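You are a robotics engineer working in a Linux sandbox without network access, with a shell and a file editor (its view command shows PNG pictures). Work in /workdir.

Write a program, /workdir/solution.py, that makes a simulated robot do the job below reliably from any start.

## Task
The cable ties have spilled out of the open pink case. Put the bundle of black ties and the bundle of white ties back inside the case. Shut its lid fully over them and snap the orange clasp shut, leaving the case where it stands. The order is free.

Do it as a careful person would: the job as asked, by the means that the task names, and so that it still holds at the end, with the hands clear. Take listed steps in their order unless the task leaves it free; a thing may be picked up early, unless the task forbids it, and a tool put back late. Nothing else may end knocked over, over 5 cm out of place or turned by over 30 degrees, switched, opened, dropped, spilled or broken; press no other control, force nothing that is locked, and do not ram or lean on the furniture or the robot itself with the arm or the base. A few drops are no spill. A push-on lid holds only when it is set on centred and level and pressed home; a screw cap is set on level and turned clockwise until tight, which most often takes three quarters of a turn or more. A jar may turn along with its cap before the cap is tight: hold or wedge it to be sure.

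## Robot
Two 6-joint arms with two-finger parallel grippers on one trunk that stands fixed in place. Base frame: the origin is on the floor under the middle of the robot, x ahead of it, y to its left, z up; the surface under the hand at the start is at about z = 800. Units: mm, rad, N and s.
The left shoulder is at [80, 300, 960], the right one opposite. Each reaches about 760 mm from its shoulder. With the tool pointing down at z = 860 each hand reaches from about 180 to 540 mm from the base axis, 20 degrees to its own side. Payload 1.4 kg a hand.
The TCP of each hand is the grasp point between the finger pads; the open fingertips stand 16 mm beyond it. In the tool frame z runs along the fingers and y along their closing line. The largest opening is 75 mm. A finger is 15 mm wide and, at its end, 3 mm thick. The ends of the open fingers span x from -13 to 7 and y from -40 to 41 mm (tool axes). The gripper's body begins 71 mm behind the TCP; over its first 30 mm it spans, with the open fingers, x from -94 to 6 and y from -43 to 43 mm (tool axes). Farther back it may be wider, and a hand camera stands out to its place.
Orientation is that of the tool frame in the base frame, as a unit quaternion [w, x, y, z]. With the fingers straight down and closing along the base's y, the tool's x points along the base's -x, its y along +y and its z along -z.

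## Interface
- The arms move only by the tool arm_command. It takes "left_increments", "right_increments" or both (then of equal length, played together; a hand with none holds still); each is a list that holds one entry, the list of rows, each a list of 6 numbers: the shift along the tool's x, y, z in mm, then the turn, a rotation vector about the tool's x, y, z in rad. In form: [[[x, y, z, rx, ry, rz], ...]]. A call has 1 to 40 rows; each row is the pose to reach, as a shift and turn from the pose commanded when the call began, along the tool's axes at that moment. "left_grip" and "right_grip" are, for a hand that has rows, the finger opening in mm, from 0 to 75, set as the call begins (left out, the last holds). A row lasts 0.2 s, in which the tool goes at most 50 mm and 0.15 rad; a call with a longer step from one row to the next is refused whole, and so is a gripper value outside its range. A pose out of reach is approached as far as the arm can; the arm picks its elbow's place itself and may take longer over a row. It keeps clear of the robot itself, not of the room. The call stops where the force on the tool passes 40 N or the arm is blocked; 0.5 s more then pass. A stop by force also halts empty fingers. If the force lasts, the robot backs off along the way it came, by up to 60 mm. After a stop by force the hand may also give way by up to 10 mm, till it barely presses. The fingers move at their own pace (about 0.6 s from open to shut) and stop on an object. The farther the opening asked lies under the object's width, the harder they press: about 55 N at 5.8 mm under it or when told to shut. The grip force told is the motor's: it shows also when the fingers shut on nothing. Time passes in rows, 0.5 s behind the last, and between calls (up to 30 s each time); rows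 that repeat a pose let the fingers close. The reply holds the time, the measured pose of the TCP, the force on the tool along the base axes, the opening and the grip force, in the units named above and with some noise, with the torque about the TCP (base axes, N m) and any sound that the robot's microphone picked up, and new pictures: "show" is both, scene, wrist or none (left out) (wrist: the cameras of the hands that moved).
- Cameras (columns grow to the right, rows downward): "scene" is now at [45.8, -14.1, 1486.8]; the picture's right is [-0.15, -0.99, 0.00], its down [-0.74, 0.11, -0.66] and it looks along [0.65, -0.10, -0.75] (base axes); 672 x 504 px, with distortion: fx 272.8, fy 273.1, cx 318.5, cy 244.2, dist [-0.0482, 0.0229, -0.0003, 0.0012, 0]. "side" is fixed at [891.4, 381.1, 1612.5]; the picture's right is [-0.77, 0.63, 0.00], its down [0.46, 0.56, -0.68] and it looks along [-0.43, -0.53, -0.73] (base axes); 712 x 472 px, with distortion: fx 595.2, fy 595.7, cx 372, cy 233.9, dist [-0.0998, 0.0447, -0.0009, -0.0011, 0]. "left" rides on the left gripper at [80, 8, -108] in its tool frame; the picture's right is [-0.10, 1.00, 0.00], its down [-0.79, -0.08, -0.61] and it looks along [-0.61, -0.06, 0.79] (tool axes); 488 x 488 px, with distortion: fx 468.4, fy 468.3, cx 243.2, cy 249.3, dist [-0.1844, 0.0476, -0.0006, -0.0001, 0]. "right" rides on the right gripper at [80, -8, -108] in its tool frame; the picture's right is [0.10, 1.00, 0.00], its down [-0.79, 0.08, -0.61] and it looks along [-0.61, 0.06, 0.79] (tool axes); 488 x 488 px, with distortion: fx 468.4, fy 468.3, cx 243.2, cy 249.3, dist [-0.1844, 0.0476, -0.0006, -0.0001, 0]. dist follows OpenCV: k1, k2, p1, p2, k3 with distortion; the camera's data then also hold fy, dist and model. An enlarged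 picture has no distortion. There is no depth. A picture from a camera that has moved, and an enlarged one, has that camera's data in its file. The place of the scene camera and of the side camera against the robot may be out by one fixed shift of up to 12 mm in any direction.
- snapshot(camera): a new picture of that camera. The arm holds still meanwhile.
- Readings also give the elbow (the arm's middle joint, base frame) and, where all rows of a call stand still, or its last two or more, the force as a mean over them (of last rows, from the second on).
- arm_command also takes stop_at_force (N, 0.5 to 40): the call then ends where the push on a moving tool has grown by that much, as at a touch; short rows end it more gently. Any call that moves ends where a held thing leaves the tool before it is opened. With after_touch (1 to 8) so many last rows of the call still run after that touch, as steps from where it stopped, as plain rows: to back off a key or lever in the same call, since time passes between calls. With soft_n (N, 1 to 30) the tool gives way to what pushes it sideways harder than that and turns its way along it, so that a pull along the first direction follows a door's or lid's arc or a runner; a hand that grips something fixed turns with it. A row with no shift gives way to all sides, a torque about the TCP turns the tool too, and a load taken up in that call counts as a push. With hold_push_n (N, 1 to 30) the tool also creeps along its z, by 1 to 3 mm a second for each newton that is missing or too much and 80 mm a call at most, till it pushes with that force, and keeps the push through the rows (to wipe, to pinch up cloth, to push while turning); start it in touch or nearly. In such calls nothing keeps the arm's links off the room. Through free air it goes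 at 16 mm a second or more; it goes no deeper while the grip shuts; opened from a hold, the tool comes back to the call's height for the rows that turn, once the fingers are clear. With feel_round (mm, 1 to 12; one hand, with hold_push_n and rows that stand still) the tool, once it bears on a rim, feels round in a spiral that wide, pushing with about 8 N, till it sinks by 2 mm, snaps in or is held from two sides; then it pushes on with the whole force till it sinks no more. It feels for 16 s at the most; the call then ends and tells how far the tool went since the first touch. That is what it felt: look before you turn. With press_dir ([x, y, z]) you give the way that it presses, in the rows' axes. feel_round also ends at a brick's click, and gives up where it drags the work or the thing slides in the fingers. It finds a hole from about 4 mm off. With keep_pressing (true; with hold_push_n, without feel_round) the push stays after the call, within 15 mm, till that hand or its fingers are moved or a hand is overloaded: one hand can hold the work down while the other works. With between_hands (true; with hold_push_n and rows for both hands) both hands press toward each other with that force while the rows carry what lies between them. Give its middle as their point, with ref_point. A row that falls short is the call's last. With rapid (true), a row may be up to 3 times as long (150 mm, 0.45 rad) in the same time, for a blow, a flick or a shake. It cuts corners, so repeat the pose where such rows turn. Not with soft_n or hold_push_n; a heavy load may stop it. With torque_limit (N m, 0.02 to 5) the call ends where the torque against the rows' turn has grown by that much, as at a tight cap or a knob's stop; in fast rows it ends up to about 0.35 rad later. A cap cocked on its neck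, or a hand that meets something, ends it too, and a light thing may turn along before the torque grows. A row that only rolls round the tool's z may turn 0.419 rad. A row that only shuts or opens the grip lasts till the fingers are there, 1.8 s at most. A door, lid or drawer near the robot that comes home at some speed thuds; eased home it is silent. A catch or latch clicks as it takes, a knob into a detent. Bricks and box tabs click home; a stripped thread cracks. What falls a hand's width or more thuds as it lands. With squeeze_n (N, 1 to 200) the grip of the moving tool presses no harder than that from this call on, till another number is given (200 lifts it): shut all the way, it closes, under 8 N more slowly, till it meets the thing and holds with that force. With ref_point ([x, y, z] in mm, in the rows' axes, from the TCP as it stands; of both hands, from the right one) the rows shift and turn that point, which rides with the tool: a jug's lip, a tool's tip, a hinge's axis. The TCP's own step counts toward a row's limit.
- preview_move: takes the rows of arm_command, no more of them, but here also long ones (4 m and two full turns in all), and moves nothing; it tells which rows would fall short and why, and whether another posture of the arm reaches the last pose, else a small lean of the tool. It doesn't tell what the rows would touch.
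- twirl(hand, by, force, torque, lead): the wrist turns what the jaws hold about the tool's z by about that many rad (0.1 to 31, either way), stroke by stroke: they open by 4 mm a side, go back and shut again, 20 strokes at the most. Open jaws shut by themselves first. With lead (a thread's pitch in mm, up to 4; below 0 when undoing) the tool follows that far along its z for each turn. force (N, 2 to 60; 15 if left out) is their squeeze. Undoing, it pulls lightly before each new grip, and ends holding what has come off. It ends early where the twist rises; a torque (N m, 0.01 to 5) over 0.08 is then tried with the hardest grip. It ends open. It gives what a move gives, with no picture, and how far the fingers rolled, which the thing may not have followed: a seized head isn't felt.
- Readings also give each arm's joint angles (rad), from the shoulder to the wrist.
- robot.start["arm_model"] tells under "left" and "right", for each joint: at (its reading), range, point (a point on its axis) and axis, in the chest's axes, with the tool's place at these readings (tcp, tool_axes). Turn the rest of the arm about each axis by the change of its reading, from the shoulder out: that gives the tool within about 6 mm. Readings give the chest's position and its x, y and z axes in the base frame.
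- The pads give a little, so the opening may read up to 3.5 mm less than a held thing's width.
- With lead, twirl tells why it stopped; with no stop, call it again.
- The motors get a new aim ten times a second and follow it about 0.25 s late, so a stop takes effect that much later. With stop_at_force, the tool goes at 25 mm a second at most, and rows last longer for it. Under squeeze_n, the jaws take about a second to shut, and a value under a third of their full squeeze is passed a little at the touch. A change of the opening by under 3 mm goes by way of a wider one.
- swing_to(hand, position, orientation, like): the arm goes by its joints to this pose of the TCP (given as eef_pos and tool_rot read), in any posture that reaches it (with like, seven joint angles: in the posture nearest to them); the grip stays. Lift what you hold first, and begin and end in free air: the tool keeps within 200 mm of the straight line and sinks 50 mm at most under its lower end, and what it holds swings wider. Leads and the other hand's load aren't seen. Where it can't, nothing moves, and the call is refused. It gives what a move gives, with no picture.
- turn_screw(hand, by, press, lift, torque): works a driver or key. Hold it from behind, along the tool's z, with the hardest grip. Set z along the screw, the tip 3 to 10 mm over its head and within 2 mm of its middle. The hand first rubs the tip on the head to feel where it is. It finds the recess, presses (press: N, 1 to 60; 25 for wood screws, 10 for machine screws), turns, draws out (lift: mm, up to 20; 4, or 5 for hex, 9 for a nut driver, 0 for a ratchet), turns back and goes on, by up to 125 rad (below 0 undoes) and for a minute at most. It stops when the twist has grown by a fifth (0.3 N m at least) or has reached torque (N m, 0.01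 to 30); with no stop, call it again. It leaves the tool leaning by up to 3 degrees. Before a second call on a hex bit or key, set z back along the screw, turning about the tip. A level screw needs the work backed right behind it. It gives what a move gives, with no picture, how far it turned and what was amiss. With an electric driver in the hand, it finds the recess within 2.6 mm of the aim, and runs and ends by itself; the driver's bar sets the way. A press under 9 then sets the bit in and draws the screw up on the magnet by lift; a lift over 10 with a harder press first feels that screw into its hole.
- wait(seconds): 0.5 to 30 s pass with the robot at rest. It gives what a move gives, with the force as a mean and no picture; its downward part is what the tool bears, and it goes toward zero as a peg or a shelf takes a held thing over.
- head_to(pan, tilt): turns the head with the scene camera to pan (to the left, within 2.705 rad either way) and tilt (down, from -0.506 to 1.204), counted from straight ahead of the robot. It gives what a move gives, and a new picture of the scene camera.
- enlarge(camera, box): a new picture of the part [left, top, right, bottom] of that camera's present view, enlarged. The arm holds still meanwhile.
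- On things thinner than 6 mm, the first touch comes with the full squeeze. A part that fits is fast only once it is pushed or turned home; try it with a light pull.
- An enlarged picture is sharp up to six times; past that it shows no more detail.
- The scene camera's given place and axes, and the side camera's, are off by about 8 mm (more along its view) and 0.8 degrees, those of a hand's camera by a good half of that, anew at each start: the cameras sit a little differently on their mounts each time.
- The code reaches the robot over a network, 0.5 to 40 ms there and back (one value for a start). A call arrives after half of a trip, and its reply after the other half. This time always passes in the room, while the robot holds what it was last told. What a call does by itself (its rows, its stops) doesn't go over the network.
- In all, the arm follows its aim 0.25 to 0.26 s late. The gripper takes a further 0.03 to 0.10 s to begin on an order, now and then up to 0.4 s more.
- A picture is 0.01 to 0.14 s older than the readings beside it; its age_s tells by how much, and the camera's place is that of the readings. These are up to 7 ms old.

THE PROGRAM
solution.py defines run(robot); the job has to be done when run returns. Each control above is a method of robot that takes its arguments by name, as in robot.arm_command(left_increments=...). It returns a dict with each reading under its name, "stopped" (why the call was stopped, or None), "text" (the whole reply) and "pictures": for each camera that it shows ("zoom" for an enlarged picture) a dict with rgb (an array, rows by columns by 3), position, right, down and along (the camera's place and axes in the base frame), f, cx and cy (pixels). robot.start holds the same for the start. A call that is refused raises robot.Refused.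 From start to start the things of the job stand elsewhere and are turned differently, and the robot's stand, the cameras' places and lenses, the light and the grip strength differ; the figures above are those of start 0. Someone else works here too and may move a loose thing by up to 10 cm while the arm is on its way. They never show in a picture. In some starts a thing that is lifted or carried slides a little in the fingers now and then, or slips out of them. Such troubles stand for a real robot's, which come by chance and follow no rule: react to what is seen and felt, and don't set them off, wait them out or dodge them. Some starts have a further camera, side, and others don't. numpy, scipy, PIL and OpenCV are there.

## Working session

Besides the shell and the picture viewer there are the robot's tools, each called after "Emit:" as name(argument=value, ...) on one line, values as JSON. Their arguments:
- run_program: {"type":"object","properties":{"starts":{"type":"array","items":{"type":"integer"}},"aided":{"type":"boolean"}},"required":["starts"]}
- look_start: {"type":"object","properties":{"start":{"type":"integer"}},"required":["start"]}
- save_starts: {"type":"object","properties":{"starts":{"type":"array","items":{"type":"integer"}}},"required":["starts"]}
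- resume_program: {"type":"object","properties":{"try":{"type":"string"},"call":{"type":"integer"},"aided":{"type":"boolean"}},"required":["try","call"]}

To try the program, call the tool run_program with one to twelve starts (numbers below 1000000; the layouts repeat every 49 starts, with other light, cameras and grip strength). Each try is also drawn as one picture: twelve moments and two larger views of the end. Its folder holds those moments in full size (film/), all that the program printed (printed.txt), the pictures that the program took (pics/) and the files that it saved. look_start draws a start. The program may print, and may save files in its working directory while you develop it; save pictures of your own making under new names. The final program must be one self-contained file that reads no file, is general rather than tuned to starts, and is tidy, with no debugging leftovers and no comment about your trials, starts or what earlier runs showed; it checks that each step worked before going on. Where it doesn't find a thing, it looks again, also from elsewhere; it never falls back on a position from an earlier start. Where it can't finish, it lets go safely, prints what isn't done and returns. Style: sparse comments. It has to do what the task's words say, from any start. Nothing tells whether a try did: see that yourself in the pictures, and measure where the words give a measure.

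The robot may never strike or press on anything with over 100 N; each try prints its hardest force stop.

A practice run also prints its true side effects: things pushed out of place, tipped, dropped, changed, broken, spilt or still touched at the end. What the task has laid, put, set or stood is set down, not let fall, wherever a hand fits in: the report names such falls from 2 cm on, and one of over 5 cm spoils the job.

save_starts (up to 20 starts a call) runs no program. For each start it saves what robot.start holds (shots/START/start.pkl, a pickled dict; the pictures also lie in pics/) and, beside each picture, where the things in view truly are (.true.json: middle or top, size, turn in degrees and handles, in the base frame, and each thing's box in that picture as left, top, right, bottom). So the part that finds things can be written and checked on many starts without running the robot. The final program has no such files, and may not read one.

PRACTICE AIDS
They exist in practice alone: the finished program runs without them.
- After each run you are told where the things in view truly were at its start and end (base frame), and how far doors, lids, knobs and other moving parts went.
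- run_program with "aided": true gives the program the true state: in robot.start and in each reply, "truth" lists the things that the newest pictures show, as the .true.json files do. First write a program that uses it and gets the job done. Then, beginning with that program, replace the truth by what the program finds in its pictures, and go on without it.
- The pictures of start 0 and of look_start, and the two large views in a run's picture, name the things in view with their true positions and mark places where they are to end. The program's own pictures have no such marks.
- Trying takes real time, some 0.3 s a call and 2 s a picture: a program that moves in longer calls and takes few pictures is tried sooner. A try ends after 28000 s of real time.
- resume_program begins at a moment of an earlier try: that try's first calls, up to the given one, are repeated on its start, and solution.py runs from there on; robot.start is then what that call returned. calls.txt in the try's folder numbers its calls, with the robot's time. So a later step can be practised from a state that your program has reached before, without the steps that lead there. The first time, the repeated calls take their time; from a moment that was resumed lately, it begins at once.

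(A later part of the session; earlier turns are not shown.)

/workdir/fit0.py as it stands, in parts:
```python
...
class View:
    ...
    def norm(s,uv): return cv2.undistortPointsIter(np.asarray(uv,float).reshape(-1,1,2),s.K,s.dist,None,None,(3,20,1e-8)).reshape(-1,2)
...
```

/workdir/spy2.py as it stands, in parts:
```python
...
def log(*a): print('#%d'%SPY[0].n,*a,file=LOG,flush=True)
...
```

Emit:
run_program(starts=[2,3,6,7,8,9,10,11,12,14,16], aided=true)

```text
start 2: the program ran to its end; ended at 321 s after 137 calls; force stops 0; side effects: none; picture: runs/037_start2/film.png
truly, at the start (base frame, mm): black cable tie bundle middle [344.0, -11.0, 806.0], turned -92.0 degrees; pink case middle [613.0, -176.0, 818.0], turned -169.0 degrees; white cable tie bundle middle [518.0, -38.0, 806.0], turned 0.0 degrees; pink case lid middle [627.0, -257.0, 889.0], turned to 110.0 degrees (shut 0.0, open 110.0); orange case clasp middle [502.0, -196.0, 815.0], turned to 70.0 degrees (shut 0.0, open 70.0); wound stator middle [420.0, -379.0, 824.0], turned 178.0 degrees; wound stator middle [464.0, -380.0, 861.0], turned -92.0 degrees; wound stator middle [508.0, -379.0, 898.0], turned 179.0 degrees; wound stator middle [508.0, -380.0, 824.0], turned -89.0 degrees; green pen middle [342.0, 174.0, 804.0], turned -110.0 degrees; wound stator middle [419.0, -471.0, 861.0], turned -88.0 degrees; wound stator middle [552.0, -379.0, 861.0], turned 179.0 degrees; wound stator middle [375.0, -472.0, 824.0], turned 179.0 degrees; wound stator middle [463.0, -472.0, 898.0], turned -180.0 degrees; wound stator middle [552.0, -381.0, 935.0], turned 180.0 degrees; wound stator middle [463.0, -472.0, 824.0], turned 179.0 degrees
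truly, at the end (base frame, mm): black cable tie bundle middle [615.0, -156.0, 810.0], turned -167.0 degrees; pink case middle [618.0, -174.0, 818.0], turned -167.0 degrees; white cable tie bundle middle [622.0, -199.0, 810.0], turned 12.0 degrees; pink case lid middle [617.0, -174.0, 841.0], turned to -0.0 degrees (shut 0.0, open 110.0); orange case clasp middle [517.0, -197.0, 829.0], turned to 0.0 degrees (shut 0.0, open 70.0); wound stator middle [419.0, -471.0, 861.0], turned -88.0 degrees; wound stator middle [422.0, -563.0, 898.0], turned 179.0 degrees; wound stator middle [463.0, -472.0, 898.0], turned -180.0 degrees; wound stator middle [379.0, -564.0, 861.0], turned 179.0 degrees; wound stator middle [375.0, -472.0, 824.0], turned 179.0 degrees; wound stator middle [466.0, -565.0, 935.0], turned 178.0 degrees; wound stator middle [507.0, -471.0, 935.0], turned 179.0 degrees; wound stator middle [335.0, -564.0, 824.0], turned -88.0 degrees; slotted stator middle [372.0, 550.0, 836.0], turned -149.0 degrees; wound stator middle [509.0, -564.0, 972.0], turned 180.0 degrees; wound stator middle [464.0, -380.0, 861.0], turned -92.0 degrees
truly, parts that move: pink case lid turns from 0 (shut) to 110 (open) degrees: 110 at the start, 0 to 110 on the way, -0 at the end; orange case clasp turns from 0 (shut) to 70 (open) degrees: 70 at the start, 0 to 70 on the way, 0 at the end; black-grip vice lever turns from 0 (shut) to 100 (open) degrees: 0 at the start, 0 to 0 on the way, 0 at the end

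start 3: the program ran to its end; ended at 299 s after 108 calls; force stops 0; side effects: none; picture: runs/037_start3/film.png
truly, at the start (base frame, mm): black cable tie bundle middle [388.0, 84.0, 806.0], turned -75.0 degrees; pink case middle [406.0, -106.0, 818.0], turned -25.0 degrees; white cable tie bundle middle [693.0, 112.0, 806.0], turned 30.0 degrees; pink case lid middle [442.0, -31.0, 889.0], turned to 110.0 degrees (shut 0.0, open 110.0); orange case clasp middle [508.0, -153.0, 815.0], turned to 70.0 degrees (shut 0.0, open 70.0); wound stator middle [370.0, -379.0, 824.0], turned 178.0 degrees; wound stator middle [414.0, -380.0, 861.0], turned -92.0 degrees; green pen middle [292.0, 331.0, 804.0], turned -110.0 degrees; tally book middle [544.0, 297.0, 804.0], turned -172.0 degrees; wound stator middle [458.0, -379.0, 898.0], turned 179.0 degrees; wound stator middle [458.0, -380.0, 824.0], turned -89.0 degrees; wound stator middle [325.0, -472.0, 824.0], turned 179.0 degrees; wound stator middle [369.0, -471.0, 861.0], turned -88.0 degrees; wound stator middle [413.0, -472.0, 898.0], turned -180.0 degrees; wound stator middle [413.0, -472.0, 824.0], turned 179.0 degrees; wound stator middle [502.0, -379.0, 861.0], turned 179.0 degrees
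truly, at the end (base frame, mm): black cable tie bundle middle [417.0, -89.0, 810.0], turned -26.0 degrees; pink case middle [406.0, -106.0, 818.0], turned -25.0 degrees; white cable tie bundle middle [397.0, -125.0, 810.0], turned -26.0 degrees; pink case lid middle [407.0, -107.0, 841.0], turned to -0.0 degrees (shut 0.0, open 110.0); orange case clasp middle [501.0, -149.0, 829.0], turned to 0.0 degrees (shut 0.0, open 70.0); wound stator middle [413.0, -472.0, 898.0], turned -180.0 degrees; wound stator middle [369.0, -471.0, 861.0], turned -88.0 degrees; wound stator middle [457.0, -471.0, 935.0], turned 179.0 degrees; wound stator middle [372.0, -563.0, 898.0], turned 179.0 degrees; wound stator middle [416.0, -565.0, 935.0], turned 178.0 degrees; wound stator middle [325.0, -472.0, 824.0], turned 179.0 degrees; wound stator middle [329.0, -564.0, 861.0], turned 179.0 degrees; wound stator middle [414.0, -380.0, 861.0], turned -92.0 degrees; wound stator middle [459.0, -564.0, 972.0], turned 180.0 degrees; wound stator middle [458.0, -379.0, 898.0], turned 179.0 degrees; wound stator middle [501.0, -471.0, 972.0], turned 179.0 degrees
truly, parts that move: pink case lid turns from 0 (shut) to 110 (open) degrees: 110 at the start, -0 to 110 on the way, -0 at the end; orange case clasp turns from 0 (shut) to 70 (open) degrees: 70 at the start, 0 to 70 on the way, 0 at the end; black-grip vice lever turns from 0 (shut) to 100 (open) degrees: 0 at the start, 0 to 0 on the way, 0 at the end

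start 6: the program ran to its end; ended at 398 s after 135 calls; force stops 0; side effects: none; picture: runs/037_start6/film.png
truly, at the start (base frame, mm): black cable tie bundle middle [263.0, -50.0, 806.0], turned 90.0 degrees; pink case middle [468.0, -166.0, 818.0], turned 78.0 degrees; white cable tie bundle middle [620.0, 9.0, 806.0], turned -19.0 degrees; pink case lid middle [387.0, -148.0, 889.0], turned to 110.0 degrees (shut 0.0, open 110.0); orange case clasp middle [492.0, -56.0, 815.0], turned to 70.0 degrees (shut 0.0, open 70.0); wound stator middle [502.0, -329.0, 861.0], turned 179.0 degrees; wound stator middle [458.0, -329.0, 898.0], turned 179.0 degrees; wound stator middle [458.0, -330.0, 824.0], turned -89.0 degrees; wound stator middle [546.0, -329.0, 898.0], turned -88.0 degrees; wound stator middle [502.0, -331.0, 935.0], turned 180.0 degrees; wound stator middle [414.0, -330.0, 861.0], turned -92.0 degrees; wound stator middle [546.0, -329.0, 824.0], turned -90.0 degrees; wound stator middle [590.0, -329.0, 861.0], turned -179.0 degrees; green pen middle [292.0, 183.0, 804.0], turned -110.0 degrees; wound stator middle [590.0, -330.0, 935.0], turned -179.0 degrees; wound stator middle [370.0, -329.0, 824.0], turned 178.0 degrees
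truly, at the end (base frame, mm): black cable tie bundle middle [447.0, -162.0, 810.0], turned -97.0 degrees; pink case middle [467.0, -166.0, 818.0], turned 78.0 degrees; white cable tie bundle middle [487.0, -172.0, 810.0], turned -102.0 degrees; pink case lid middle [468.0, -166.0, 841.0], turned to -0.0 degrees (shut 0.0, open 110.0); orange case clasp middle [490.0, -65.0, 829.0], turned to 0.0 degrees (shut 0.0, open 70.0); wound stator middle [372.0, -513.0, 898.0], turned 179.0 degrees; wound stator middle [416.0, -515.0, 935.0], turned 178.0 degrees; wound stator middle [413.0, -422.0, 898.0], turned 180.0 degrees; wound stator middle [329.0, -514.0, 861.0], turned 179.0 degrees; wound stator middle [369.0, -421.0, 861.0], turned -88.0 degrees; wound stator middle [459.0, -514.0, 972.0], turned 180.0 degrees; wound stator middle [456.0, -426.0, 935.0], turned 180.0 degrees; wound stator middle [325.0, -422.0, 824.0], turned 179.0 degrees; wound stator middle [285.0, -514.0, 824.0], turned -88.0 degrees; wound stator middle [402.0, -606.0, 935.0], turned -90.0 degrees; wound stator middle [358.0, -606.0, 898.0], turned 180.0 degrees
truly, parts that move: pink case lid turns from 0 (shut) to 110 (open) degrees: 110 at the start, -0 to 110 on the way, -0 at the end; orange case clasp turns from 0 (shut) to 70 (open) degrees: 70 at the start, 0 to 70 on the way, 0 at the end; black-grip vice lever turns from 0 (shut) to 100 (open) degrees: 0 at the start, 0 to 0 on the way, 0 at the end; black-grip vice jaw slides from -14 (shut) to 2 (open) mm: -0 at the start, -0 to -0 on the way, -0 at the end

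start 7: the program ran to its end; ended at 295 s after 110 calls; force stops 0; side effects: none; picture: runs/037_start7/film.png
truly, at the start (base frame, mm): black cable tie bundle middle [366.0, 132.0, 806.0], turned 10.0 degrees; pink case middle [510.0, -26.0, 818.0], turned 173.0 degrees; white cable tie bundle middle [723.0, 48.0, 806.0], turned 153.0 degrees; pink case lid middle [499.0, -108.0, 889.0], turned to 110.0 degrees (shut 0.0, open 110.0); orange case clasp middle [398.0, -13.0, 815.0], turned to 70.0 degrees (shut 0.0, open 70.0); wound stator middle [375.0, -322.0, 824.0], turned 179.0 degrees; green pen middle [342.0, 292.0, 804.0], turned -110.0 degrees; wound stator middle [419.0, -321.0, 861.0], turned -88.0 degrees; wound stator middle [335.0, -414.0, 824.0], turned -88.0 degrees; wound stator middle [379.0, -414.0, 861.0], turned 179.0 degrees; wound stator middle [420.0, -229.0, 824.0], turned 178.0 degrees; wound stator middle [463.0, -322.0, 898.0], turned -180.0 degrees; wound stator middle [422.0, -413.0, 898.0], turned 179.0 degrees; wound stator middle [463.0, -322.0, 824.0], turned 179.0 degrees; wound stator middle [422.0, -413.0, 824.0], turned -89.0 degrees; wound stator middle [464.0, -230.0, 861.0], turned -92.0 degrees
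truly, at the end (base frame, mm): black cable tie bundle middle [520.0, -6.0, 810.0], turned -7.0 degrees; pink case middle [515.0, -29.0, 818.0], turned 173.0 degrees; white cable tie bundle middle [512.0, -53.0, 810.0], turned 167.0 degrees; pink case lid middle [514.0, -28.0, 841.0], turned to -0.0 degrees (shut 0.0, open 110.0); orange case clasp middle [412.0, -17.0, 829.0], turned to 0.0 degrees (shut 0.0, open 70.0); wound stator middle [408.0, -506.0, 898.0], turned 180.0 degrees; wound stator middle [422.0, -413.0, 898.0], turned 179.0 degrees; wound stator middle [379.0, -414.0, 861.0], turned 179.0 degrees; wound stator middle [364.0, -505.0, 861.0], turned -179.0 degrees; wound stator middle [452.0, -506.0, 935.0], turned -90.0 degrees; wound stator middle [466.0, -415.0, 935.0], turned 178.0 degrees; wound stator middle [335.0, -414.0, 824.0], turned -88.0 degrees; wound stator middle [320.0, -507.0, 824.0], turned 179.0 degrees; wound stator middle [496.0, -507.0, 972.0], turned -90.0 degrees; wound stator middle [509.0, -414.0, 972.0], turned 180.0 degrees; wound stator middle [419.0, -321.0, 861.0], turned -88.0 degrees
truly, parts that move: pink case lid turns from 0 (shut) to 110 (open) degrees: 110 at the start, -0 to 110 on the way, -0 at the end; orange case clasp turns from 0 (shut) to 70 (open) degrees: 70 at the start, 0 to 70 on the way, 0 at the end; black-grip vice lever turns from 0 (shut) to 100 (open) degrees: 0 at the start, 0 to 0 on the way, 0 at the end

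start 8: the program ran to its end; ended at 273 s after 113 calls; force stops 0; side effects: none; picture: runs/037_start8/film.png
truly, at the start (base frame, mm): black cable tie bundle middle [302.0, 59.0, 806.0], turned 74.0 degrees; pink case middle [509.0, -42.0, 818.0], turned -154.0 degrees; white cable tie bundle middle [532.0, 119.0, 806.0], turned 3.0 degrees; pink case lid middle [545.0, -116.0, 889.0], turned to 110.0 degrees (shut 0.0, open 110.0); orange case clasp middle [408.0, -92.0, 815.0], turned to 70.0 degrees (shut 0.0, open 70.0); wound stator middle [420.0, -329.0, 824.0], turned 178.0 degrees; wound stator middle [464.0, -330.0, 861.0], turned -92.0 degrees; wound stator middle [508.0, -329.0, 898.0], turned 179.0 degrees; wound stator middle [419.0, -421.0, 861.0], turned -88.0 degrees; wound stator middle [508.0, -330.0, 824.0], turned -89.0 degrees; green pen middle [291.0, 292.0, 804.0], turned -110.0 degrees; wound stator middle [375.0, -422.0, 824.0], turned 179.0 degrees; wound stator middle [463.0, -422.0, 898.0], turned -180.0 degrees; wound stator middle [463.0, -422.0, 824.0], turned 179.0 degrees; wound stator middle [552.0, -329.0, 861.0], turned 179.0 degrees; wound stator middle [507.0, -423.0, 861.0], turned 178.0 degrees
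truly, at the end (base frame, mm): black cable tie bundle middle [529.0, -55.0, 810.0], turned 26.0 degrees; pink case middle [518.0, -37.0, 818.0], turned -154.0 degrees; white cable tie bundle middle [508.0, -21.0, 810.0], turned 26.0 degrees; pink case lid middle [516.0, -37.0, 841.0], turned to -0.0 degrees (shut 0.0, open 110.0); orange case clasp middle [424.0, -83.0, 829.0], turned to 0.0 degrees (shut 0.0, open 70.0); wound stator middle [422.0, -513.0, 898.0], turned 179.0 degrees; wound stator middle [379.0, -514.0, 861.0], turned 179.0 degrees; wound stator middle [466.0, -515.0, 935.0], turned 178.0 degrees; wound stator middle [419.0, -421.0, 861.0], turned -88.0 degrees; wound stator middle [463.0, -422.0, 898.0], turned -180.0 degrees; wound stator middle [335.0, -514.0, 824.0], turned -88.0 degrees; wound stator middle [375.0, -422.0, 824.0], turned 179.0 degrees; wound stator middle [507.0, -421.0, 935.0], turned 179.0 degrees; wound stator middle [509.0, -514.0, 972.0], turned 180.0 degrees; wound stator middle [408.0, -606.0, 898.0], turned 180.0 degrees; wound stator middle [364.0, -605.0, 861.0], turned -179.0 degrees
truly, parts that move: pink case lid turns from 0 (shut) to 110 (open) degrees: 110 at the start, -0 to 110 on the way, -0 at the end; orange case clasp turns from 0 (shut) to 70 (open) degrees: 70 at the start, 0 to 70 on the way, 0 at the end; black-grip vice lever turns from 0 (shut) to 100 (open) degrees: 0 at the start, 0 to 0 on the way, 0 at the end

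start 9: the program ran to its end; ended at 284 s after 120 calls; force stops 0; side effects: none; picture: runs/037_start9/film.png
truly, at the start (base frame, mm): black cable tie bundle middle [462.0, 54.0, 806.0], turned -125.0 degrees; pink case middle [625.0, -76.0, 818.0], turned -117.0 degrees; white cable tie bundle middle [585.0, 124.0, 806.0], turned -86.0 degrees; pink case lid middle [698.0, -115.0, 889.0], turned to 110.0 degrees (shut 0.0, open 110.0); orange case clasp middle [574.0, -176.0, 815.0], turned to 70.0 degrees (shut 0.0, open 70.0); wound stator middle [420.0, -329.0, 824.0], turned 178.0 degrees; wound stator middle [464.0, -330.0, 861.0], turned -92.0 degrees; wound stator middle [508.0, -329.0, 898.0], turned 179.0 degrees; green pen middle [342.0, 356.0, 804.0], turned -110.0 degrees; wound stator middle [419.0, -421.0, 861.0], turned -88.0 degrees; wound stator middle [508.0, -330.0, 824.0], turned -89.0 degrees; wound stator middle [463.0, -422.0, 898.0], turned -180.0 degrees; wound stator middle [375.0, -422.0, 824.0], turned 179.0 degrees; wound stator middle [463.0, -422.0, 824.0], turned 179.0 degrees; wound stator middle [552.0, -329.0, 861.0], turned 179.0 degrees; wound stator middle [552.0, -331.0, 935.0], turned 180.0 degrees
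truly, at the end (base frame, mm): black cable tie bundle middle [651.0, -82.0, 810.0], turned -119.0 degrees; pink case middle [630.0, -67.0, 818.0], turned -117.0 degrees; white cable tie bundle middle [610.0, -63.0, 810.0], turned -110.0 degrees; pink case lid middle [629.0, -68.0, 841.0], turned to -0.0 degrees (shut 0.0, open 110.0); orange case clasp middle [583.0, -160.0, 829.0], turned to 0.3 degrees (shut 0.0, open 70.0); wound stator middle [422.0, -513.0, 898.0], turned 179.0 degrees; wound stator middle [379.0, -514.0, 861.0], turned 179.0 degrees; wound stator middle [466.0, -515.0, 935.0], turned 178.0 degrees; wound stator middle [419.0, -421.0, 861.0], turned -88.0 degrees; wound stator middle [463.0, -422.0, 898.0], turned -180.0 degrees; wound stator middle [335.0, -514.0, 824.0], turned -88.0 degrees; wound stator middle [375.0, -422.0, 824.0], turned 179.0 degrees; wound stator middle [509.0, -514.0, 972.0], turned 180.0 degrees; wound stator middle [507.0, -421.0, 935.0], turned 179.0 degrees; green pen middle [342.0, 356.0, 804.0], turned -110.0 degrees; wound stator middle [408.0, -606.0, 898.0], turned 180.0 degrees
truly, parts that move: pink case lid turns from 0 (shut) to 110 (open) degrees: 110 at the start, -0 to 110 on the way, -0 at the end; orange case clasp turns from 0 (shut) to 70 (open) degrees: 70 at the start, 0.2 to 70 on the way, 0.3 at the end; black-grip vice lever turns from 0 (shut) to 100 (open) degrees: 0 at the start, 0 to 0 on the way, 0 at the end; black-grip vice jaw slides from -14 (shut) to 2 (open) mm: -0 at the start, -0 to -0 on the way, -0 at the end

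start 10: the program ran to its end; ended at 321 s after 123 calls; force stops 0; side effects: none; picture: runs/037_start10/film.png
truly, at the start (base frame, mm): black cable tie bundle middle [365.0, 11.0, 806.0], turned -138.0 degrees; pink case middle [713.0, -153.0, 818.0], turned 168.0 degrees; white cable tie bundle middle [617.0, -15.0, 806.0], turned 34.0 degrees; pink case lid middle [695.0, -234.0, 889.0], turned to 110.0 degrees (shut 0.0, open 110.0); orange case clasp middle [603.0, -129.0, 815.0], turned to 70.0 degrees (shut 0.0, open 70.0); wound stator middle [470.0, -379.0, 824.0], turned 178.0 degrees; green pen middle [392.0, 188.0, 804.0], turned -110.0 degrees; wound stator middle [514.0, -380.0, 861.0], turned -92.0 degrees; wound stator middle [558.0, -379.0, 898.0], turned 179.0 degrees; wound stator middle [425.0, -472.0, 824.0], turned 179.0 degrees; wound stator middle [469.0, -471.0, 861.0], turned -88.0 degrees; wound stator middle [558.0, -380.0, 824.0], turned -89.0 degrees; wound stator middle [513.0, -472.0, 898.0], turned -180.0 degrees; wound stator middle [513.0, -472.0, 824.0], turned 179.0 degrees; wound stator middle [602.0, -379.0, 861.0], turned 179.0 degrees; wound stator middle [602.0, -381.0, 935.0], turned 180.0 degrees
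truly, at the end (base frame, mm): black cable tie bundle middle [730.0, -134.0, 810.0], turned 169.0 degrees; pink case middle [728.0, -153.0, 818.0], turned 168.0 degrees; white cable tie bundle middle [715.0, -169.0, 810.0], turned -12.0 degrees; pink case lid middle [727.0, -152.0, 841.0], turned to -0.0 degrees (shut 0.0, open 110.0); orange case clasp middle [626.0, -132.0, 829.0], turned to 0.0 degrees (shut 0.0, open 70.0); wound stator middle [469.0, -471.0, 861.0], turned -88.0 degrees; wound stator middle [425.0, -472.0, 824.0], turned 179.0 degrees; wound stator middle [429.0, -564.0, 861.0], turned 179.0 degrees; wound stator middle [472.0, -563.0, 898.0], turned 179.0 degrees; wound stator middle [385.0, -564.0, 824.0], turned -88.0 degrees; wound stator middle [513.0, -472.0, 898.0], turned -180.0 degrees; slotted stator middle [422.0, 550.0, 836.0], turned -149.0 degrees; wound stator middle [516.0, -565.0, 935.0], turned 178.0 degrees; wound stator middle [470.0, -379.0, 824.0], turned 178.0 degrees; wound stator middle [557.0, -471.0, 935.0], turned 179.0 degrees; wound stator middle [514.0, -380.0, 861.0], turned -92.0 degrees
truly, parts that move: pink case lid turns from 0 (shut) to 110 (open) degrees: 110 at the start, -0 to 110 on the way, -0 at the end; orange case clasp turns from 0 (shut) to 70 (open) degrees: 70 at the start, 0 to 70 on the way, 0 at the end; black-grip vice lever turns from 0 (shut) to 100 (open) degrees: 0 at the start, 0 to 0 on the way, 0 at the end

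start 11: the program ran to its end; ended at 330 s after 127 calls; force stops 0; side effects: none; picture: runs/037_start11/film.png
truly, at the start (base frame, mm): black cable tie bundle middle [394.0, 136.0, 806.0], turned 37.0 degrees; pink case middle [449.0, -87.0, 818.0], turned -157.0 degrees; white cable tie bundle middle [636.0, 41.0, 806.0], turned -77.0 degrees; pink case lid middle [481.0, -163.0, 889.0], turned to 110.0 degrees (shut 0.0, open 110.0); orange case clasp middle [346.0, -131.0, 815.0], turned to 70.0 degrees (shut 0.0, open 70.0); wound stator middle [420.0, -329.0, 824.0], turned 178.0 degrees; wound stator middle [464.0, -330.0, 861.0], turned -92.0 degrees; green pen middle [342.0, 337.0, 804.0], turned -110.0 degrees; wound stator middle [508.0, -329.0, 898.0], turned 179.0 degrees; wound stator middle [419.0, -421.0, 861.0], turned -88.0 degrees; wound stator middle [508.0, -330.0, 824.0], turned -89.0 degrees; wound stator middle [375.0, -422.0, 824.0], turned 179.0 degrees; wound stator middle [463.0, -422.0, 898.0], turned -180.0 degrees; wound stator middle [463.0, -422.0, 824.0], turned 179.0 degrees; wound stator middle [552.0, -329.0, 861.0], turned 179.0 degrees; wound stator middle [552.0, -331.0, 935.0], turned 180.0 degrees
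truly, at the end (base frame, mm): black cable tie bundle middle [436.0, -77.0, 810.0], turned 25.0 degrees; pink case middle [449.0, -87.0, 818.0], turned -156.0 degrees; white cable tie bundle middle [461.0, -111.0, 810.0], turned 24.0 degrees; pink case lid middle [448.0, -87.0, 841.0], turned to -0.0 degrees (shut 0.0, open 110.0); orange case clasp middle [354.0, -130.0, 829.0], turned to 0.1 degrees (shut 0.0, open 70.0); wound stator middle [422.0, -513.0, 898.0], turned 179.0 degrees; wound stator middle [379.0, -514.0, 861.0], turned 179.0 degrees; wound stator middle [466.0, -515.0, 935.0], turned 178.0 degrees; wound stator middle [419.0, -421.0, 861.0], turned -88.0 degrees; wound stator middle [335.0, -514.0, 824.0], turned -88.0 degrees; wound stator middle [463.0, -422.0, 898.0], turned -180.0 degrees; wound stator middle [375.0, -422.0, 824.0], turned 179.0 degrees; wound stator middle [509.0, -514.0, 972.0], turned 180.0 degrees; wound stator middle [408.0, -606.0, 898.0], turned 180.0 degrees; wound stator middle [507.0, -421.0, 935.0], turned 179.0 degrees; wound stator middle [364.0, -605.0, 861.0], turned -179.0 degrees
truly, parts that move: pink case lid turns from 0 (shut) to 110 (open) degrees: 110 at the start, -0 to 110 on the way, -0 at the end; orange case clasp turns from 0 (shut) to 70 (open) degrees: 70 at the start, 0 to 70 on the way, 0.1 at the end; black-grip vice lever turns from 0 (shut) to 100 (open) degrees: 0 at the start, 0 to 0 on the way, 0 at the end

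start 12: the program ran to its end; ended at 309 s after 105 calls; force stops 0; side effects: none; picture: runs/037_start12/film.png
truly, at the start (base frame, mm): black cable tie bundle middle [309.0, -65.0, 806.0], turned 68.0 degrees; pink case middle [513.0, -144.0, 818.0], turned 104.0 degrees; white cable tie bundle middle [514.0, 13.0, 806.0], turned 0.0 degrees; pink case lid middle [433.0, -163.0, 889.0], turned to 110.0 degrees (shut 0.0, open 110.0); orange case clasp middle [485.0, -35.0, 815.0], turned to 70.0 degrees (shut 0.0, open 70.0); wound stator middle [420.0, -329.0, 824.0], turned 178.0 degrees; wound stator middle [375.0, -422.0, 824.0], turned 179.0 degrees; green pen middle [342.0, 172.0, 804.0], turned -110.0 degrees; wound stator middle [464.0, -330.0, 861.0], turned -92.0 degrees; wound stator middle [419.0, -421.0, 861.0], turned -88.0 degrees; wound stator middle [463.0, -422.0, 898.0], turned -180.0 degrees; wound stator middle [508.0, -329.0, 898.0], turned 179.0 degrees; wound stator middle [463.0, -422.0, 824.0], turned 179.0 degrees; wound stator middle [508.0, -330.0, 824.0], turned -89.0 degrees; wound stator middle [335.0, -514.0, 824.0], turned -88.0 degrees; wound stator middle [379.0, -514.0, 861.0], turned 179.0 degrees
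truly, at the end (base frame, mm): black cable tie bundle middle [532.0, -146.0, 810.0], turned -76.0 degrees; pink case middle [514.0, -146.0, 818.0], turned 104.0 degrees; white cable tie bundle middle [495.0, -154.0, 810.0], turned -78.0 degrees; pink case lid middle [514.0, -145.0, 841.0], turned to -0.0 degrees (shut 0.0, open 110.0); orange case clasp middle [490.0, -45.0, 829.0], turned to 0.0 degrees (shut 0.0, open 70.0); wound stator middle [422.0, -513.0, 898.0], turned 179.0 degrees; wound stator middle [379.0, -514.0, 861.0], turned 179.0 degrees; wound stator middle [466.0, -515.0, 935.0], turned 178.0 degrees; wound stator middle [419.0, -421.0, 861.0], turned -88.0 degrees; wound stator middle [463.0, -422.0, 898.0], turned -180.0 degrees; wound stator middle [335.0, -514.0, 824.0], turned -88.0 degrees; wound stator middle [375.0, -422.0, 824.0], turned 179.0 degrees; wound stator middle [509.0, -514.0, 972.0], turned 180.0 degrees; wound stator middle [507.0, -421.0, 935.0], turned 179.0 degrees; wound stator middle [408.0, -606.0, 898.0], turned 180.0 degrees; wound stator middle [364.0, -605.0, 861.0], turned -179.0 degrees
truly, parts that move: pink case lid turns from 0 (shut) to 110 (open) degrees: 110 at the start, -0 to 110 on the way, -0 at the end; orange case clasp turns from 0 (shut) to 70 (open) degrees: 70 at the start, 0 to 70 on the way, 0 at the end; black-grip vice lever turns from 0 (shut) to 100 (open) degrees: 0 at the start, 0 to 0 on the way, 0 at the end

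start 14: the program ran to its end; ended at 326 s after 129 calls; force stops 0; side effects: none; picture: runs/037_start14/film.png
truly, at the start (base frame, mm): black cable tie bundle middle [372.0, 209.0, 806.0], turned 72.0 degrees; pink case middle [463.0, -115.0, 818.0], turned 165.0 degrees; white cable tie bundle middle [501.0, 87.0, 806.0], turned 70.0 degrees; pink case lid middle [441.0, -195.0, 889.0], turned to 110.0 degrees (shut 0.0, open 110.0); orange case clasp middle [354.0, -86.0, 815.0], turned to 70.0 degrees (shut 0.0, open 70.0); wound stator middle [370.0, -329.0, 824.0], turned 178.0 degrees; wound stator middle [414.0, -330.0, 861.0], turned -92.0 degrees; wound stator middle [325.0, -422.0, 824.0], turned 179.0 degrees; wound stator middle [369.0, -421.0, 861.0], turned -88.0 degrees; green pen middle [292.0, 367.0, 804.0], turned -110.0 degrees; wound stator middle [458.0, -329.0, 898.0], turned 179.0 degrees; wound stator middle [413.0, -422.0, 898.0], turned -180.0 degrees; wound stator middle [458.0, -330.0, 824.0], turned -89.0 degrees; tally book middle [544.0, 333.0, 804.0], turned -172.0 degrees; wound stator middle [413.0, -422.0, 824.0], turned 179.0 degrees; wound stator middle [457.0, -423.0, 861.0], turned 178.0 degrees
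truly, at the end (base frame, mm): black cable tie bundle middle [470.0, -107.0, 810.0], turned -6.0 degrees; pink case middle [475.0, -125.0, 818.0], turned 172.0 degrees; white cable tie bundle middle [469.0, -146.0, 810.0], turned -8.0 degrees; pink case lid middle [475.0, -124.0, 841.0], turned to -0.0 degrees (shut 0.0, open 110.0); orange case clasp middle [372.0, -111.0, 829.0], turned to 0.1 degrees (shut 0.0, open 70.0); wound stator middle [372.0, -513.0, 898.0], turned 179.0 degrees; wound stator middle [416.0, -515.0, 935.0], turned 178.0 degrees; wound stator middle [413.0, -422.0, 898.0], turned -180.0 degrees; wound stator middle [369.0, -421.0, 861.0], turned -88.0 degrees; wound stator middle [457.0, -421.0, 935.0], turned 179.0 degrees; wound stator middle [329.0, -514.0, 861.0], turned 179.0 degrees; wound stator middle [459.0, -514.0, 972.0], turned 180.0 degrees; wound stator middle [325.0, -422.0, 824.0], turned 179.0 degrees; wound stator middle [501.0, -421.0, 972.0], turned 179.0 degrees; wound stator middle [285.0, -514.0, 824.0], turned -88.0 degrees; wound stator middle [503.0, -514.0, 1009.0], turned -89.0 degrees
truly, parts that move: pink case lid turns from 0 (shut) to 110 (open) degrees: 110 at the start, -0 to 110 on the way, -0 at the end; orange case clasp turns from 0 (shut) to 70 (open) degrees: 70 at the start, 0 to 70 on the way, 0.1 at the end; black-grip vice lever turns from 0 (shut) to 100 (open) degrees: 0 at the start, 0 to 0 on the way, 0 at the end

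start 16: the program ran to its end; ended at 364 s after 135 calls; force stops 0; side effects: none; picture: runs/037_start16/film.png
truly, at the start (base frame, mm): black cable tie bundle middle [488.0, 212.0, 806.0], turned 83.0 degrees; pink case middle [642.0, 36.0, 818.0], turned -166.0 degrees; white cable tie bundle middle [631.0, 236.0, 806.0], turned 41.0 degrees; pink case lid middle [661.0, -44.0, 889.0], turned to 110.0 degrees (shut 0.0, open 110.0); orange case clasp middle [533.0, 9.0, 815.0], turned to 70.0 degrees (shut 0.0, open 70.0); wound stator middle [375.0, -372.0, 824.0], turned 179.0 degrees; wound stator middle [420.0, -279.0, 824.0], turned 178.0 degrees; wound stator middle [419.0, -371.0, 861.0], turned -88.0 degrees; wound stator middle [464.0, -280.0, 861.0], turned -92.0 degrees; wound stator middle [463.0, -372.0, 898.0], turned -180.0 degrees; wound stator middle [335.0, -464.0, 824.0], turned -88.0 degrees; wound stator middle [379.0, -464.0, 861.0], turned 179.0 degrees; wound stator middle [463.0, -372.0, 824.0], turned 179.0 degrees; green pen middle [342.0, 452.0, 804.0], turned -110.0 degrees; wound stator middle [422.0, -463.0, 898.0], turned 179.0 degrees; wound stator middle [508.0, -279.0, 898.0], turned 179.0 degrees
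truly, at the end (base frame, mm): black cable tie bundle middle [647.0, 61.0, 810.0], turned 14.0 degrees; pink case middle [653.0, 42.0, 818.0], turned -168.0 degrees; white cable tie bundle middle [658.0, 20.0, 810.0], turned 13.0 degrees; pink case lid middle [652.0, 42.0, 841.0], turned to -0.0 degrees (shut 0.0, open 110.0); orange case clasp middle [551.0, 20.0, 829.0], turned to 0.0 degrees (shut 0.0, open 70.0); wound stator middle [422.0, -463.0, 898.0], turned 179.0 degrees; wound stator middle [379.0, -464.0, 861.0], turned 179.0 degrees; wound stator middle [466.0, -465.0, 935.0], turned 178.0 degrees; wound stator middle [408.0, -556.0, 898.0], turned 180.0 degrees; wound stator middle [335.0, -464.0, 824.0], turned -88.0 degrees; wound stator middle [364.0, -555.0, 861.0], turned -179.0 degrees; wound stator middle [452.0, -556.0, 935.0], turned -90.0 degrees; wound stator middle [509.0, -464.0, 972.0], turned 180.0 degrees; wound stator middle [419.0, -371.0, 861.0], turned -88.0 degrees; wound stator middle [463.0, -372.0, 898.0], turned -180.0 degrees; wound stator middle [375.0, -372.0, 824.0], turned 179.0 degrees
truly, parts that move: pink case lid turns from 0 (shut) to 110 (open) degrees: 110 at the start, -0 to 110 on the way, -0 at the end; orange case clasp turns from 0 (shut) to 70 (open) degrees: 70 at the start, 0 to 70 on the way, 0 at the end; black-grip vice lever turns from 0 (shut) to 100 (open) degrees: 0 at the start, 0 to 0 on the way, 0 at the end; black-grip vice jaw slides from -14 (shut) to 2 (open) mm: -0 at the start, -0 to -0 on the way, -0 at the end
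```

```bash
cd /workdir; python3 sm.py 037; cat > t58.py <<'E'
# any other thing that moved during a run
import pickle,glob,sys,numpy as np
for d in sorted(glob.glob(f'runs/{sys.argv[1]}_start*')):
    try: L=pickle.load(open(d+'/log.pkl','rb'))
    except Exception: continue
    known=[]
    for i,(name,kw,o) in enumerate(L):
        for t in o.get('truth',[]):
            if any(w in t['name'] for w in('bundle','case')): continue
            c=np.array(t['centre']); ds=[(np.linalg.norm(c-k[1]),j) for j,k in enumerate(known) if k[0]==t['name']]
            if ds and min(ds)[0]<25:
                j=min(ds)[1]
                if min(ds)[0]>1.5: print(d,'#%d'%i,t['name'],known[j][1],'->',c,'last seen #%d'%known[j][2]); known[j][1]=c
                known[j][2]=i
            else: known.append([t['name'],c,i])
E
python3 t58.py '03[1-7]'
```

```text
037_start8 c3 G25 R c4 G25 R [#69thud] lid-0 share5r share5r cl72 h(3,0.6) cl1 h(3,0.0) cl1 S1 
037_start9 c4 G25 R c14 G25 R [#74thud] lid0 share10l share9r cl70 h(7,0.9) cl10 h(1,0.6) cl1 S2 
037_start3 c4 G25 R c8 G25 R [#65thud] lid-0 share8r share8r cl70 h(6,0.9) cl1 h(2,0.6) [#99{'right hand out of reach, approached as far as the arm can] cl2 S-0 
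037_start7 c3 G25 R c7 G24 R [#75thud] lid0 share4l cl71 h(3,0.6) cl1 h(2,0.3) cl1 S1 
037_start16 c8 G25 R c6 G0 c8 G25 inplace0.085 R lid1 share6r cl71 h(3,0.6) cl17 h(3,0.0) cl2 h(3,0.0) cl1 S0 
037_start2 c3 G25 R c6 G25 R lid-0 share6l share5l cl72 h(4,0.6) [#107{'left hand out of reach, approached as far as the arm can':] cl0 [#108{'left hand out of reach, approached as far as the arm can':] cl0 cl19 h(3,0.5) cl1 h(3,0.2) cl1 S1 
037_start10 c5 G25 R c5 G25 R [#68thud] lid0 share6l share6l cl71 h(3,0.6) cl3 h(3,0.0) [#102{'left hand out of reach, approached as far as the arm can':] cl3 h(5,0.0) cl1 S2 
037_start12 c2 G25 R c9 G25 R [#63thud] lid-0 share4l share3l cl70 h(3,0.6) cl8 h(2,0.5) cl1 S1 
037_start14 c4 G25 R c6 G25 R lid0 share3l share4l cl71 h(3,0.6) cl57 h(3,0.6) cl38 h(3,0.6) [#116{'left hand out of reach, approached as far as the arm can':] cl0 [#117{'left hand out of reach, approached as far as the arm can':] cl0 [#118{'left hand out of reach, approached as far as the arm can':] cl0 h(2,0.3) [#119{'left hand out of reach, approached as far as the arm can':] [#120{'left hand out of reach, approached as far as the arm can':] [#121{'left hand out of reach, approached as far as the arm can':] cl0 cl1 S1 
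037_start11 c3 G25 R c8 G25 R [#80thud] lid-0 share5l [#91{'left hand out of reach, approached as far as the arm can':] cl76 [#92{'left hand out of reach, approached as far as the arm can':] cl76 [#93{'left hand out of reach, approached as far as the arm can':] cl76 h(5,0.4) [#94{'left hand out of reach, approached as far as the arm can':] [#96{'left hand out of reach, approached as far as the arm can':] cl76 [#97{'left hand out of reach, approached as far as the arm can':] cl76 cl72 h(8,0.3) [#101{'left hand out of reach, approached as far as the arm can':] [#103{'left hand out of reach, approached as far as the arm can':] cl72 [#104{'left hand out of reach, approached as far as the arm can':] cl72 [#105{'left hand out of reach, approached as far as the arm can':] cl72 h(8,0.6) cl1 h(6,0.5) [#118{'left hand out of reach, approached as far as the arm can':] [#119{'left hand out of reach, approached as far as the arm can':] cl1 S1 
037_start6 c2 G25 R c10 G0 c6 G25 R [#91thud] lid-0 share4l cl71 h(4,0.6) cl1 h(2,0.4) cl2 h(5,0.6) cl1 S1 
runs/031_start20 #48 wound stator [ 640. -380.  935.] -> [ 640. -383.  935.] last seen #35
runs/033_start46 #57 wound stator [ 552. -331.  935.] -> [ 552. -333.  935.] last seen #56
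runs/034_start1 #80 tally book [594. 309. 804.] -> [594. 311. 804.] last seen #79
runs/034_start35 #104 wound stator [ 558. -329.  898.] -> [ 559. -331.  898.] last seen #103
runs/037_start6 #5 wound stator [ 458. -329.  898.] -> [ 457. -332.  898.] last seen #0
runs/037_start6 #5 wound stator [ 502. -331.  935.] -> [ 502. -333.  935.] last seen #0
```

```bash
cd /workdir; python3 - <<'E'
import pickle,numpy as np
L=pickle.load(open('runs/037_start6/log.pkl','rb'))
for i in range(7):
    name,kw,o=L[i]
    print(i,name,[k for k in kw],o.get('right_eef_pos'),o.get('right_tool_rot'),o.get('right_contact_force'),o.get('right_joint angles'),[t['centre'] for t in o.get('truth',[]) if t['name']=='wound stator' and abs(t['centre'][1]+330)<10 and t['centre'][0]<520])
for r,ns in (('037_start11',(91,92,94,96,101,103,118)),('037_start14',(116,119)),('037_start2',(107,)),('037_start10',(102,)),('037_start3',(99,))):
    L=pickle.load(open(f'runs/{r}/log.pkl','rb'))
    for n in ns:
        name,kw,o=L[n]; side='left' if 'left_increments' in kw else 'right'; other='right' if side=='left' else 'left'
        print(r,n,len(kw[side+'_increments'][0]),[(k[-25:],v) for k,v in o.items() if 'reach' in k],o[side+'_eef_pos'],np.round(o[side+'_joint angles'],2),'other',o[other+'_eef_pos'])
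print([ (j['range']) for j in L[0][2]['arm_model']['left']['joints']] if 'joints' in L[0][2]['arm_model']['left'] else L[0][2]['arm_model']['left'].keys())
E
cat kin.py
```

```text
0 start [] [484.7, -197.0, 876.5] [0.003, -0.001, 1.0, 0.004] [0.7, -0.5, 0.0] [0.215, 0.895, 0.0, 0.948, 1.292, 1.566, 0.213] [[502.0, -329.0, 861.0], [458.0, -329.0, 898.0], [458.0, -330.0, 824.0], [502.0, -331.0, 935.0], [414.0, -330.0, 861.0], [370.0, -329.0, 824.0]]
1 arm_command ['right_increments'] [253.2, -433.7, 1078.1] [0.21, 0.288, 0.932, -0.067] [2.9, 0.1, 3.3] [-0.604, -0.304, 0.0, 1.698, 1.304, 1.573, -0.003] []
2 arm_command ['left_increments'] [253.0, -433.8, 1078.0] [0.209, 0.288, 0.932, -0.067] [2.5, -0.5, 1.5] [-0.604, -0.304, 0.0, 1.698, 1.306, 1.573, -0.003] []
3 head_to ['pan', 'tilt'] [253.0, -433.8, 1078.0] [0.209, 0.288, 0.932, -0.067] [2.3, -0.3, 1.6] [-0.604, -0.304, 0.0, 1.698, 1.306, 1.573, -0.003] []
4 enlarge ['camera', 'box'] None None None None []
5 arm_command ['right_increments', 'right_grip'] [338.7, -236.9, 1015.6] [0.05, -0.528, 0.817, -0.225] [-1.6, -2.3, 0.2] [0.564, 0.035, 0.0, 1.747, 1.246, 2.023, -0.611] [[457.0, -332.0, 898.0], [414.0, -330.0, 861.0], [502.0, -333.0, 935.0], [370.0, -329.0, 824.0], [502.0, -329.0, 861.0], [458.0, -330.0, 824.0]]
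6 wait ['seconds'] [338.6, -236.9, 1015.6] [0.05, -0.528, 0.817, -0.225] [-0.9, -1.5, 0.6] [0.564, 0.035, 0.0, 1.747, 1.246, 2.023, -0.611] [[457.0, -332.0, 898.0], [414.0, -330.0, 861.0], [502.0, -333.0, 935.0], [370.0, -329.0, 824.0], [502.0, -329.0, 861.0], [458.0, -330.0, 824.0]]
037_start11 91 34 [('hed as far as the arm can', 'row 32 (row 32: the arm would meet the other arm; short by 16.0 mm and 0.035 rad)')] [329.6, 12.9, 947.3] [ 1.19  0.47  0.    1.68  0.91  2.37 -0.96] other [472.8, -75.2, 861.3]
037_start11 92 11 [('hed as far as the arm can', 'row 10 (row 10: the arm would meet the other arm; short by 5.0 mm and 0.017 rad)')] [299.6, -21.5, 961.4] [ 1.31  0.51  0.    1.58  0.99  2.42 -0.88] other [472.8, -75.1, 861.3]
037_start11 94 13 [('hed as far as the arm can', 'row 7 (row 7: the arm would meet the other arm; short by 7.0 mm and 0.052 rad)')] [250.1, -67.5, 964.5] [ 1.46  0.66  0.    1.36  1.13  2.57 -0.41] other [472.8, -75.2, 861.3]
037_start11 96 8 [('hed as far as the arm can', 'row 5 (row 5: the arm would meet the other arm; short by 19.0 mm and 0.017 rad)')] [272.9, -71.5, 934.8] [ 1.41  0.61  0.    1.56  0.78  2.52 -0.66] other [472.8, -75.1, 861.2]
037_start11 101 25 [('hed as far as the arm can', 'row 12 (row 12: the arm would meet the other arm; short by 22.0 mm and 0.052 rad)')] [296.7, -25.4, 968.1] [ 1.31  0.45  0.    1.61  0.92  2.4  -0.78] other [472.8, -75.1, 861.3]
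037_start11 103 14 [('hed as far as the arm can', 'row 12 (row 12: the arm would meet the other arm; short by 9.0 mm and 0.052 rad)')] [309.4, -22.2, 924.3] [ 1.28  0.56  0.    1.63  0.89  2.37 -1.04] other [472.7, -75.1, 861.3]
037_start11 118 14 [('hed as far as the arm can', 'row 14 (row 14: the arm would meet the other arm; short by 10.0 mm and 0.035 rad)')] [312.1, -115.4, 894.9] [ 1.03  0.38  0.    1.89  0.19  1.35 -1.14] other [473.3, -75.3, 861.2]
037_start14 116 20 [('hed as far as the arm can', 'row 19 (row 19: the arm would meet the other arm; short by 12.0 mm and 0.035 rad)')] [369.9, -22.0, 913.2] [ 1.07  0.45  0.    1.74  0.55  2.09 -1.17] other [503.5, -115.9, 863.7]
037_start14 119 14 [('hed as far as the arm can', 'row 1 (row 1: the arm would meet the other arm; short by 7.0 mm and 0.105 rad)')] [370.8, -23.6, 914.0] [ 1.07  0.46  0.    1.73  0.55  2.09 -1.17] other [503.4, -115.9, 863.7]
037_start2 107 17 [('hed as far as the arm can', 'row 17 (row 17: the arm would meet the other arm; short by 14.0 mm and 0.035 rad)')] [503.3, -118.3, 924.2] [ 0.98  0.96  0.    1.02  0.53  2.21 -1.66] other [639.6, -167.9, 855.2]
037_start10 102 14 [('hed as far as the arm can', 'row 14 (row 14: the arm would meet the other arm; short by 16.0 mm and 0.035 rad)')] [590.6, -104.0, 883.1] [ 0.74  1.04  0.    0.95  0.38  1.67 -1.71] other [720.4, -144.9, 874.2]
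037_start3 99 3 [('hed as far as the arm can', 'row 2 (row 2: the arm would meet the other arm; short by 3.0 mm and 0.0 rad)')] [505.4, -162.0, 887.3] [ 0.23  0.36  0.    1.93  0.11  1.37 -0.01] other [374.2, -94.7, 862.9]
dict_keys(['at', 'range', 'point', 'axis', 'slides', 'tcp', 'tool_axes'])
import copy
import numpy as np
from scipy.spatial.transform import Rotation as Rot

TABLE = 800.0
UP = np.array([0.0, 0.0, 1.0])
DOWN_TOOL = np.diag([-1.0, 1.0, -1.0])
JOINTS = [0, 1, 3, 4, 5, 6]


def rot(v):
    return Rot.from_rotvec(np.reshape(v, (-1, 3))).as_matrix().reshape(*np.shape(v), 3)


def turn(axis, angle):
    return rot(np.multiply.outer(angle, np.eye(3)[axis]))


def rotvec(R):
    return Rot.from_matrix(R).as_rotvec()


def unit(v):
    v = np.asarray(v, float)
    return v / np.maximum(np.linalg.norm(v, axis=-1, keepdims=True), 1e-9)


def wrap(a):
    return (a + np.pi) % (2 * np.pi) - np.pi


def dot(a, b):
    return (a * b).sum(-1)


class Kinematics:
    """Closed-form kinematics of one arm, with its lengths taken from the robot's own model."""

    def __init__(self, start, side):
        m = start['arm_model'][side]
        pts = np.array(m['point'], float)[JOINTS] + start['chest position']
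        axes = unit(np.array(m['axis'], float)[JOINTS])
        at = np.array(m['at'])[JOINTS]
        self.low, self.high = np.array(m['range'])[JOINTS].T
        self.sign = np.sign(axes[0, 2])
        self.base = np.r_[pts[0, :2], pts[1, 2]]
        self.shoulder = np.linalg.norm(pts[1, :2] - pts[0, :2])
        self.upper, self.fore = np.linalg.norm(np.diff(pts[1:4], axis=0), axis=1)
        wrist = pts[5] + axes[5] * dot(pts[4] - pts[5], axes[5])
        self.link = np.linalg.norm(wrist - pts[3])
        self.wrist = np.array(m['tool_axes']) @ (wrist - m['tcp'] - start['chest position'])
        self.bend = at[2] - np.arccos(dot(unit(pts[2] - pts[1]), unit(pts[3] - pts[2])))
        self.offset = np.zeros(6)

    def adjusted(self, x):
        other = copy.copy(self)
        other.offset, other.upper, other.fore, other.base = x[:6], self.upper + x[6], self.fore + x[7], self.base + x[8:11]
        return other

    def forward(self, q):
        """TCP, tool axes, and the elbow, forearm end and wrist points."""
        q = q + self.offset
        az = self.sign * q[..., 0]
        out = np.stack([np.cos(az), np.sin(az), 0 * az], -1)
        n = np.cross(UP, out)

        def way(pitch):
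            return out * np.sin(pitch)[..., None] + UP * np.cos(pitch)[..., None]

        elbow = self.base + self.shoulder * out + self.upper * way(q[..., 1])
        end = elbow + self.fore * way(q[..., 1] + q[..., 2] - self.bend)
        link = way(q[..., 1] + q[..., 2] + q[..., 3])
        wrist = end + self.link * link
        swing = (self.sign * (q[..., 4] - np.pi / 2))[..., None]
        roll = (self.sign * q[..., 5])[..., None]
        z = link * np.cos(swing) - n * np.sin(swing)
        x0 = np.cross(n, link)
        x = x0 * np.cos(roll) + np.cross(z, x0) * np.sin(roll)
        R = np.stack([x, np.cross(z, x), z], -1)
        return wrist - R @ self.wrist, R, np.stack([elbow, end, wrist], -2)

    def inverse(self, p, R):
        """Joint angles, and the room (rad) left to the nearest limit; below 0 is out of reach."""
        w = p + R @ self.wrist - self.base
        az = np.arctan2(w[..., 1], w[..., 0])
        out = np.stack([np.cos(az), np.sin(az), 0 * az], -1)
        n = np.cross(UP, out)
        x, z = np.broadcast_to(R[..., 0], w.shape), np.broadcast_to(R[..., 2], w.shape)
        side = np.clip(dot(z, n), -1, 1)
        link = unit(z - n * side[..., None])
        x0 = np.cross(n, link)
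        roll = np.arctan2(dot(x, np.cross(z, x0)), dot(x, x0))
        end = w - self.link * link
        r, h = dot(end, out) - self.shoulder, end[..., 2]
        c = (r * r + h * h - self.upper ** 2 - self.fore ** 2) / (2 * self.upper * self.fore)
        elbow = np.arccos(np.clip(c, -1, 1))
        q2 = np.arctan2(r, h) - np.arctan2(self.fore * np.sin(elbow), self.upper + self.fore * np.cos(elbow))
        q3 = elbow + self.bend
        q4 = wrap(np.arctan2(dot(link, out), link[..., 2]) - q2 - q3)
        q = np.stack([self.sign * az, q2, q3, q4, np.pi / 2 - self.sign * np.arcsin(side), self.sign * roll], -1)
        q = q - self.offset
        room = np.minimum(q - self.low, self.high - q).min(-1) - 0.05
        return q, np.minimum(room, np.where(c < 1, elbow - max(self.offset[2], 0), 1 - c) - 0.33)
```

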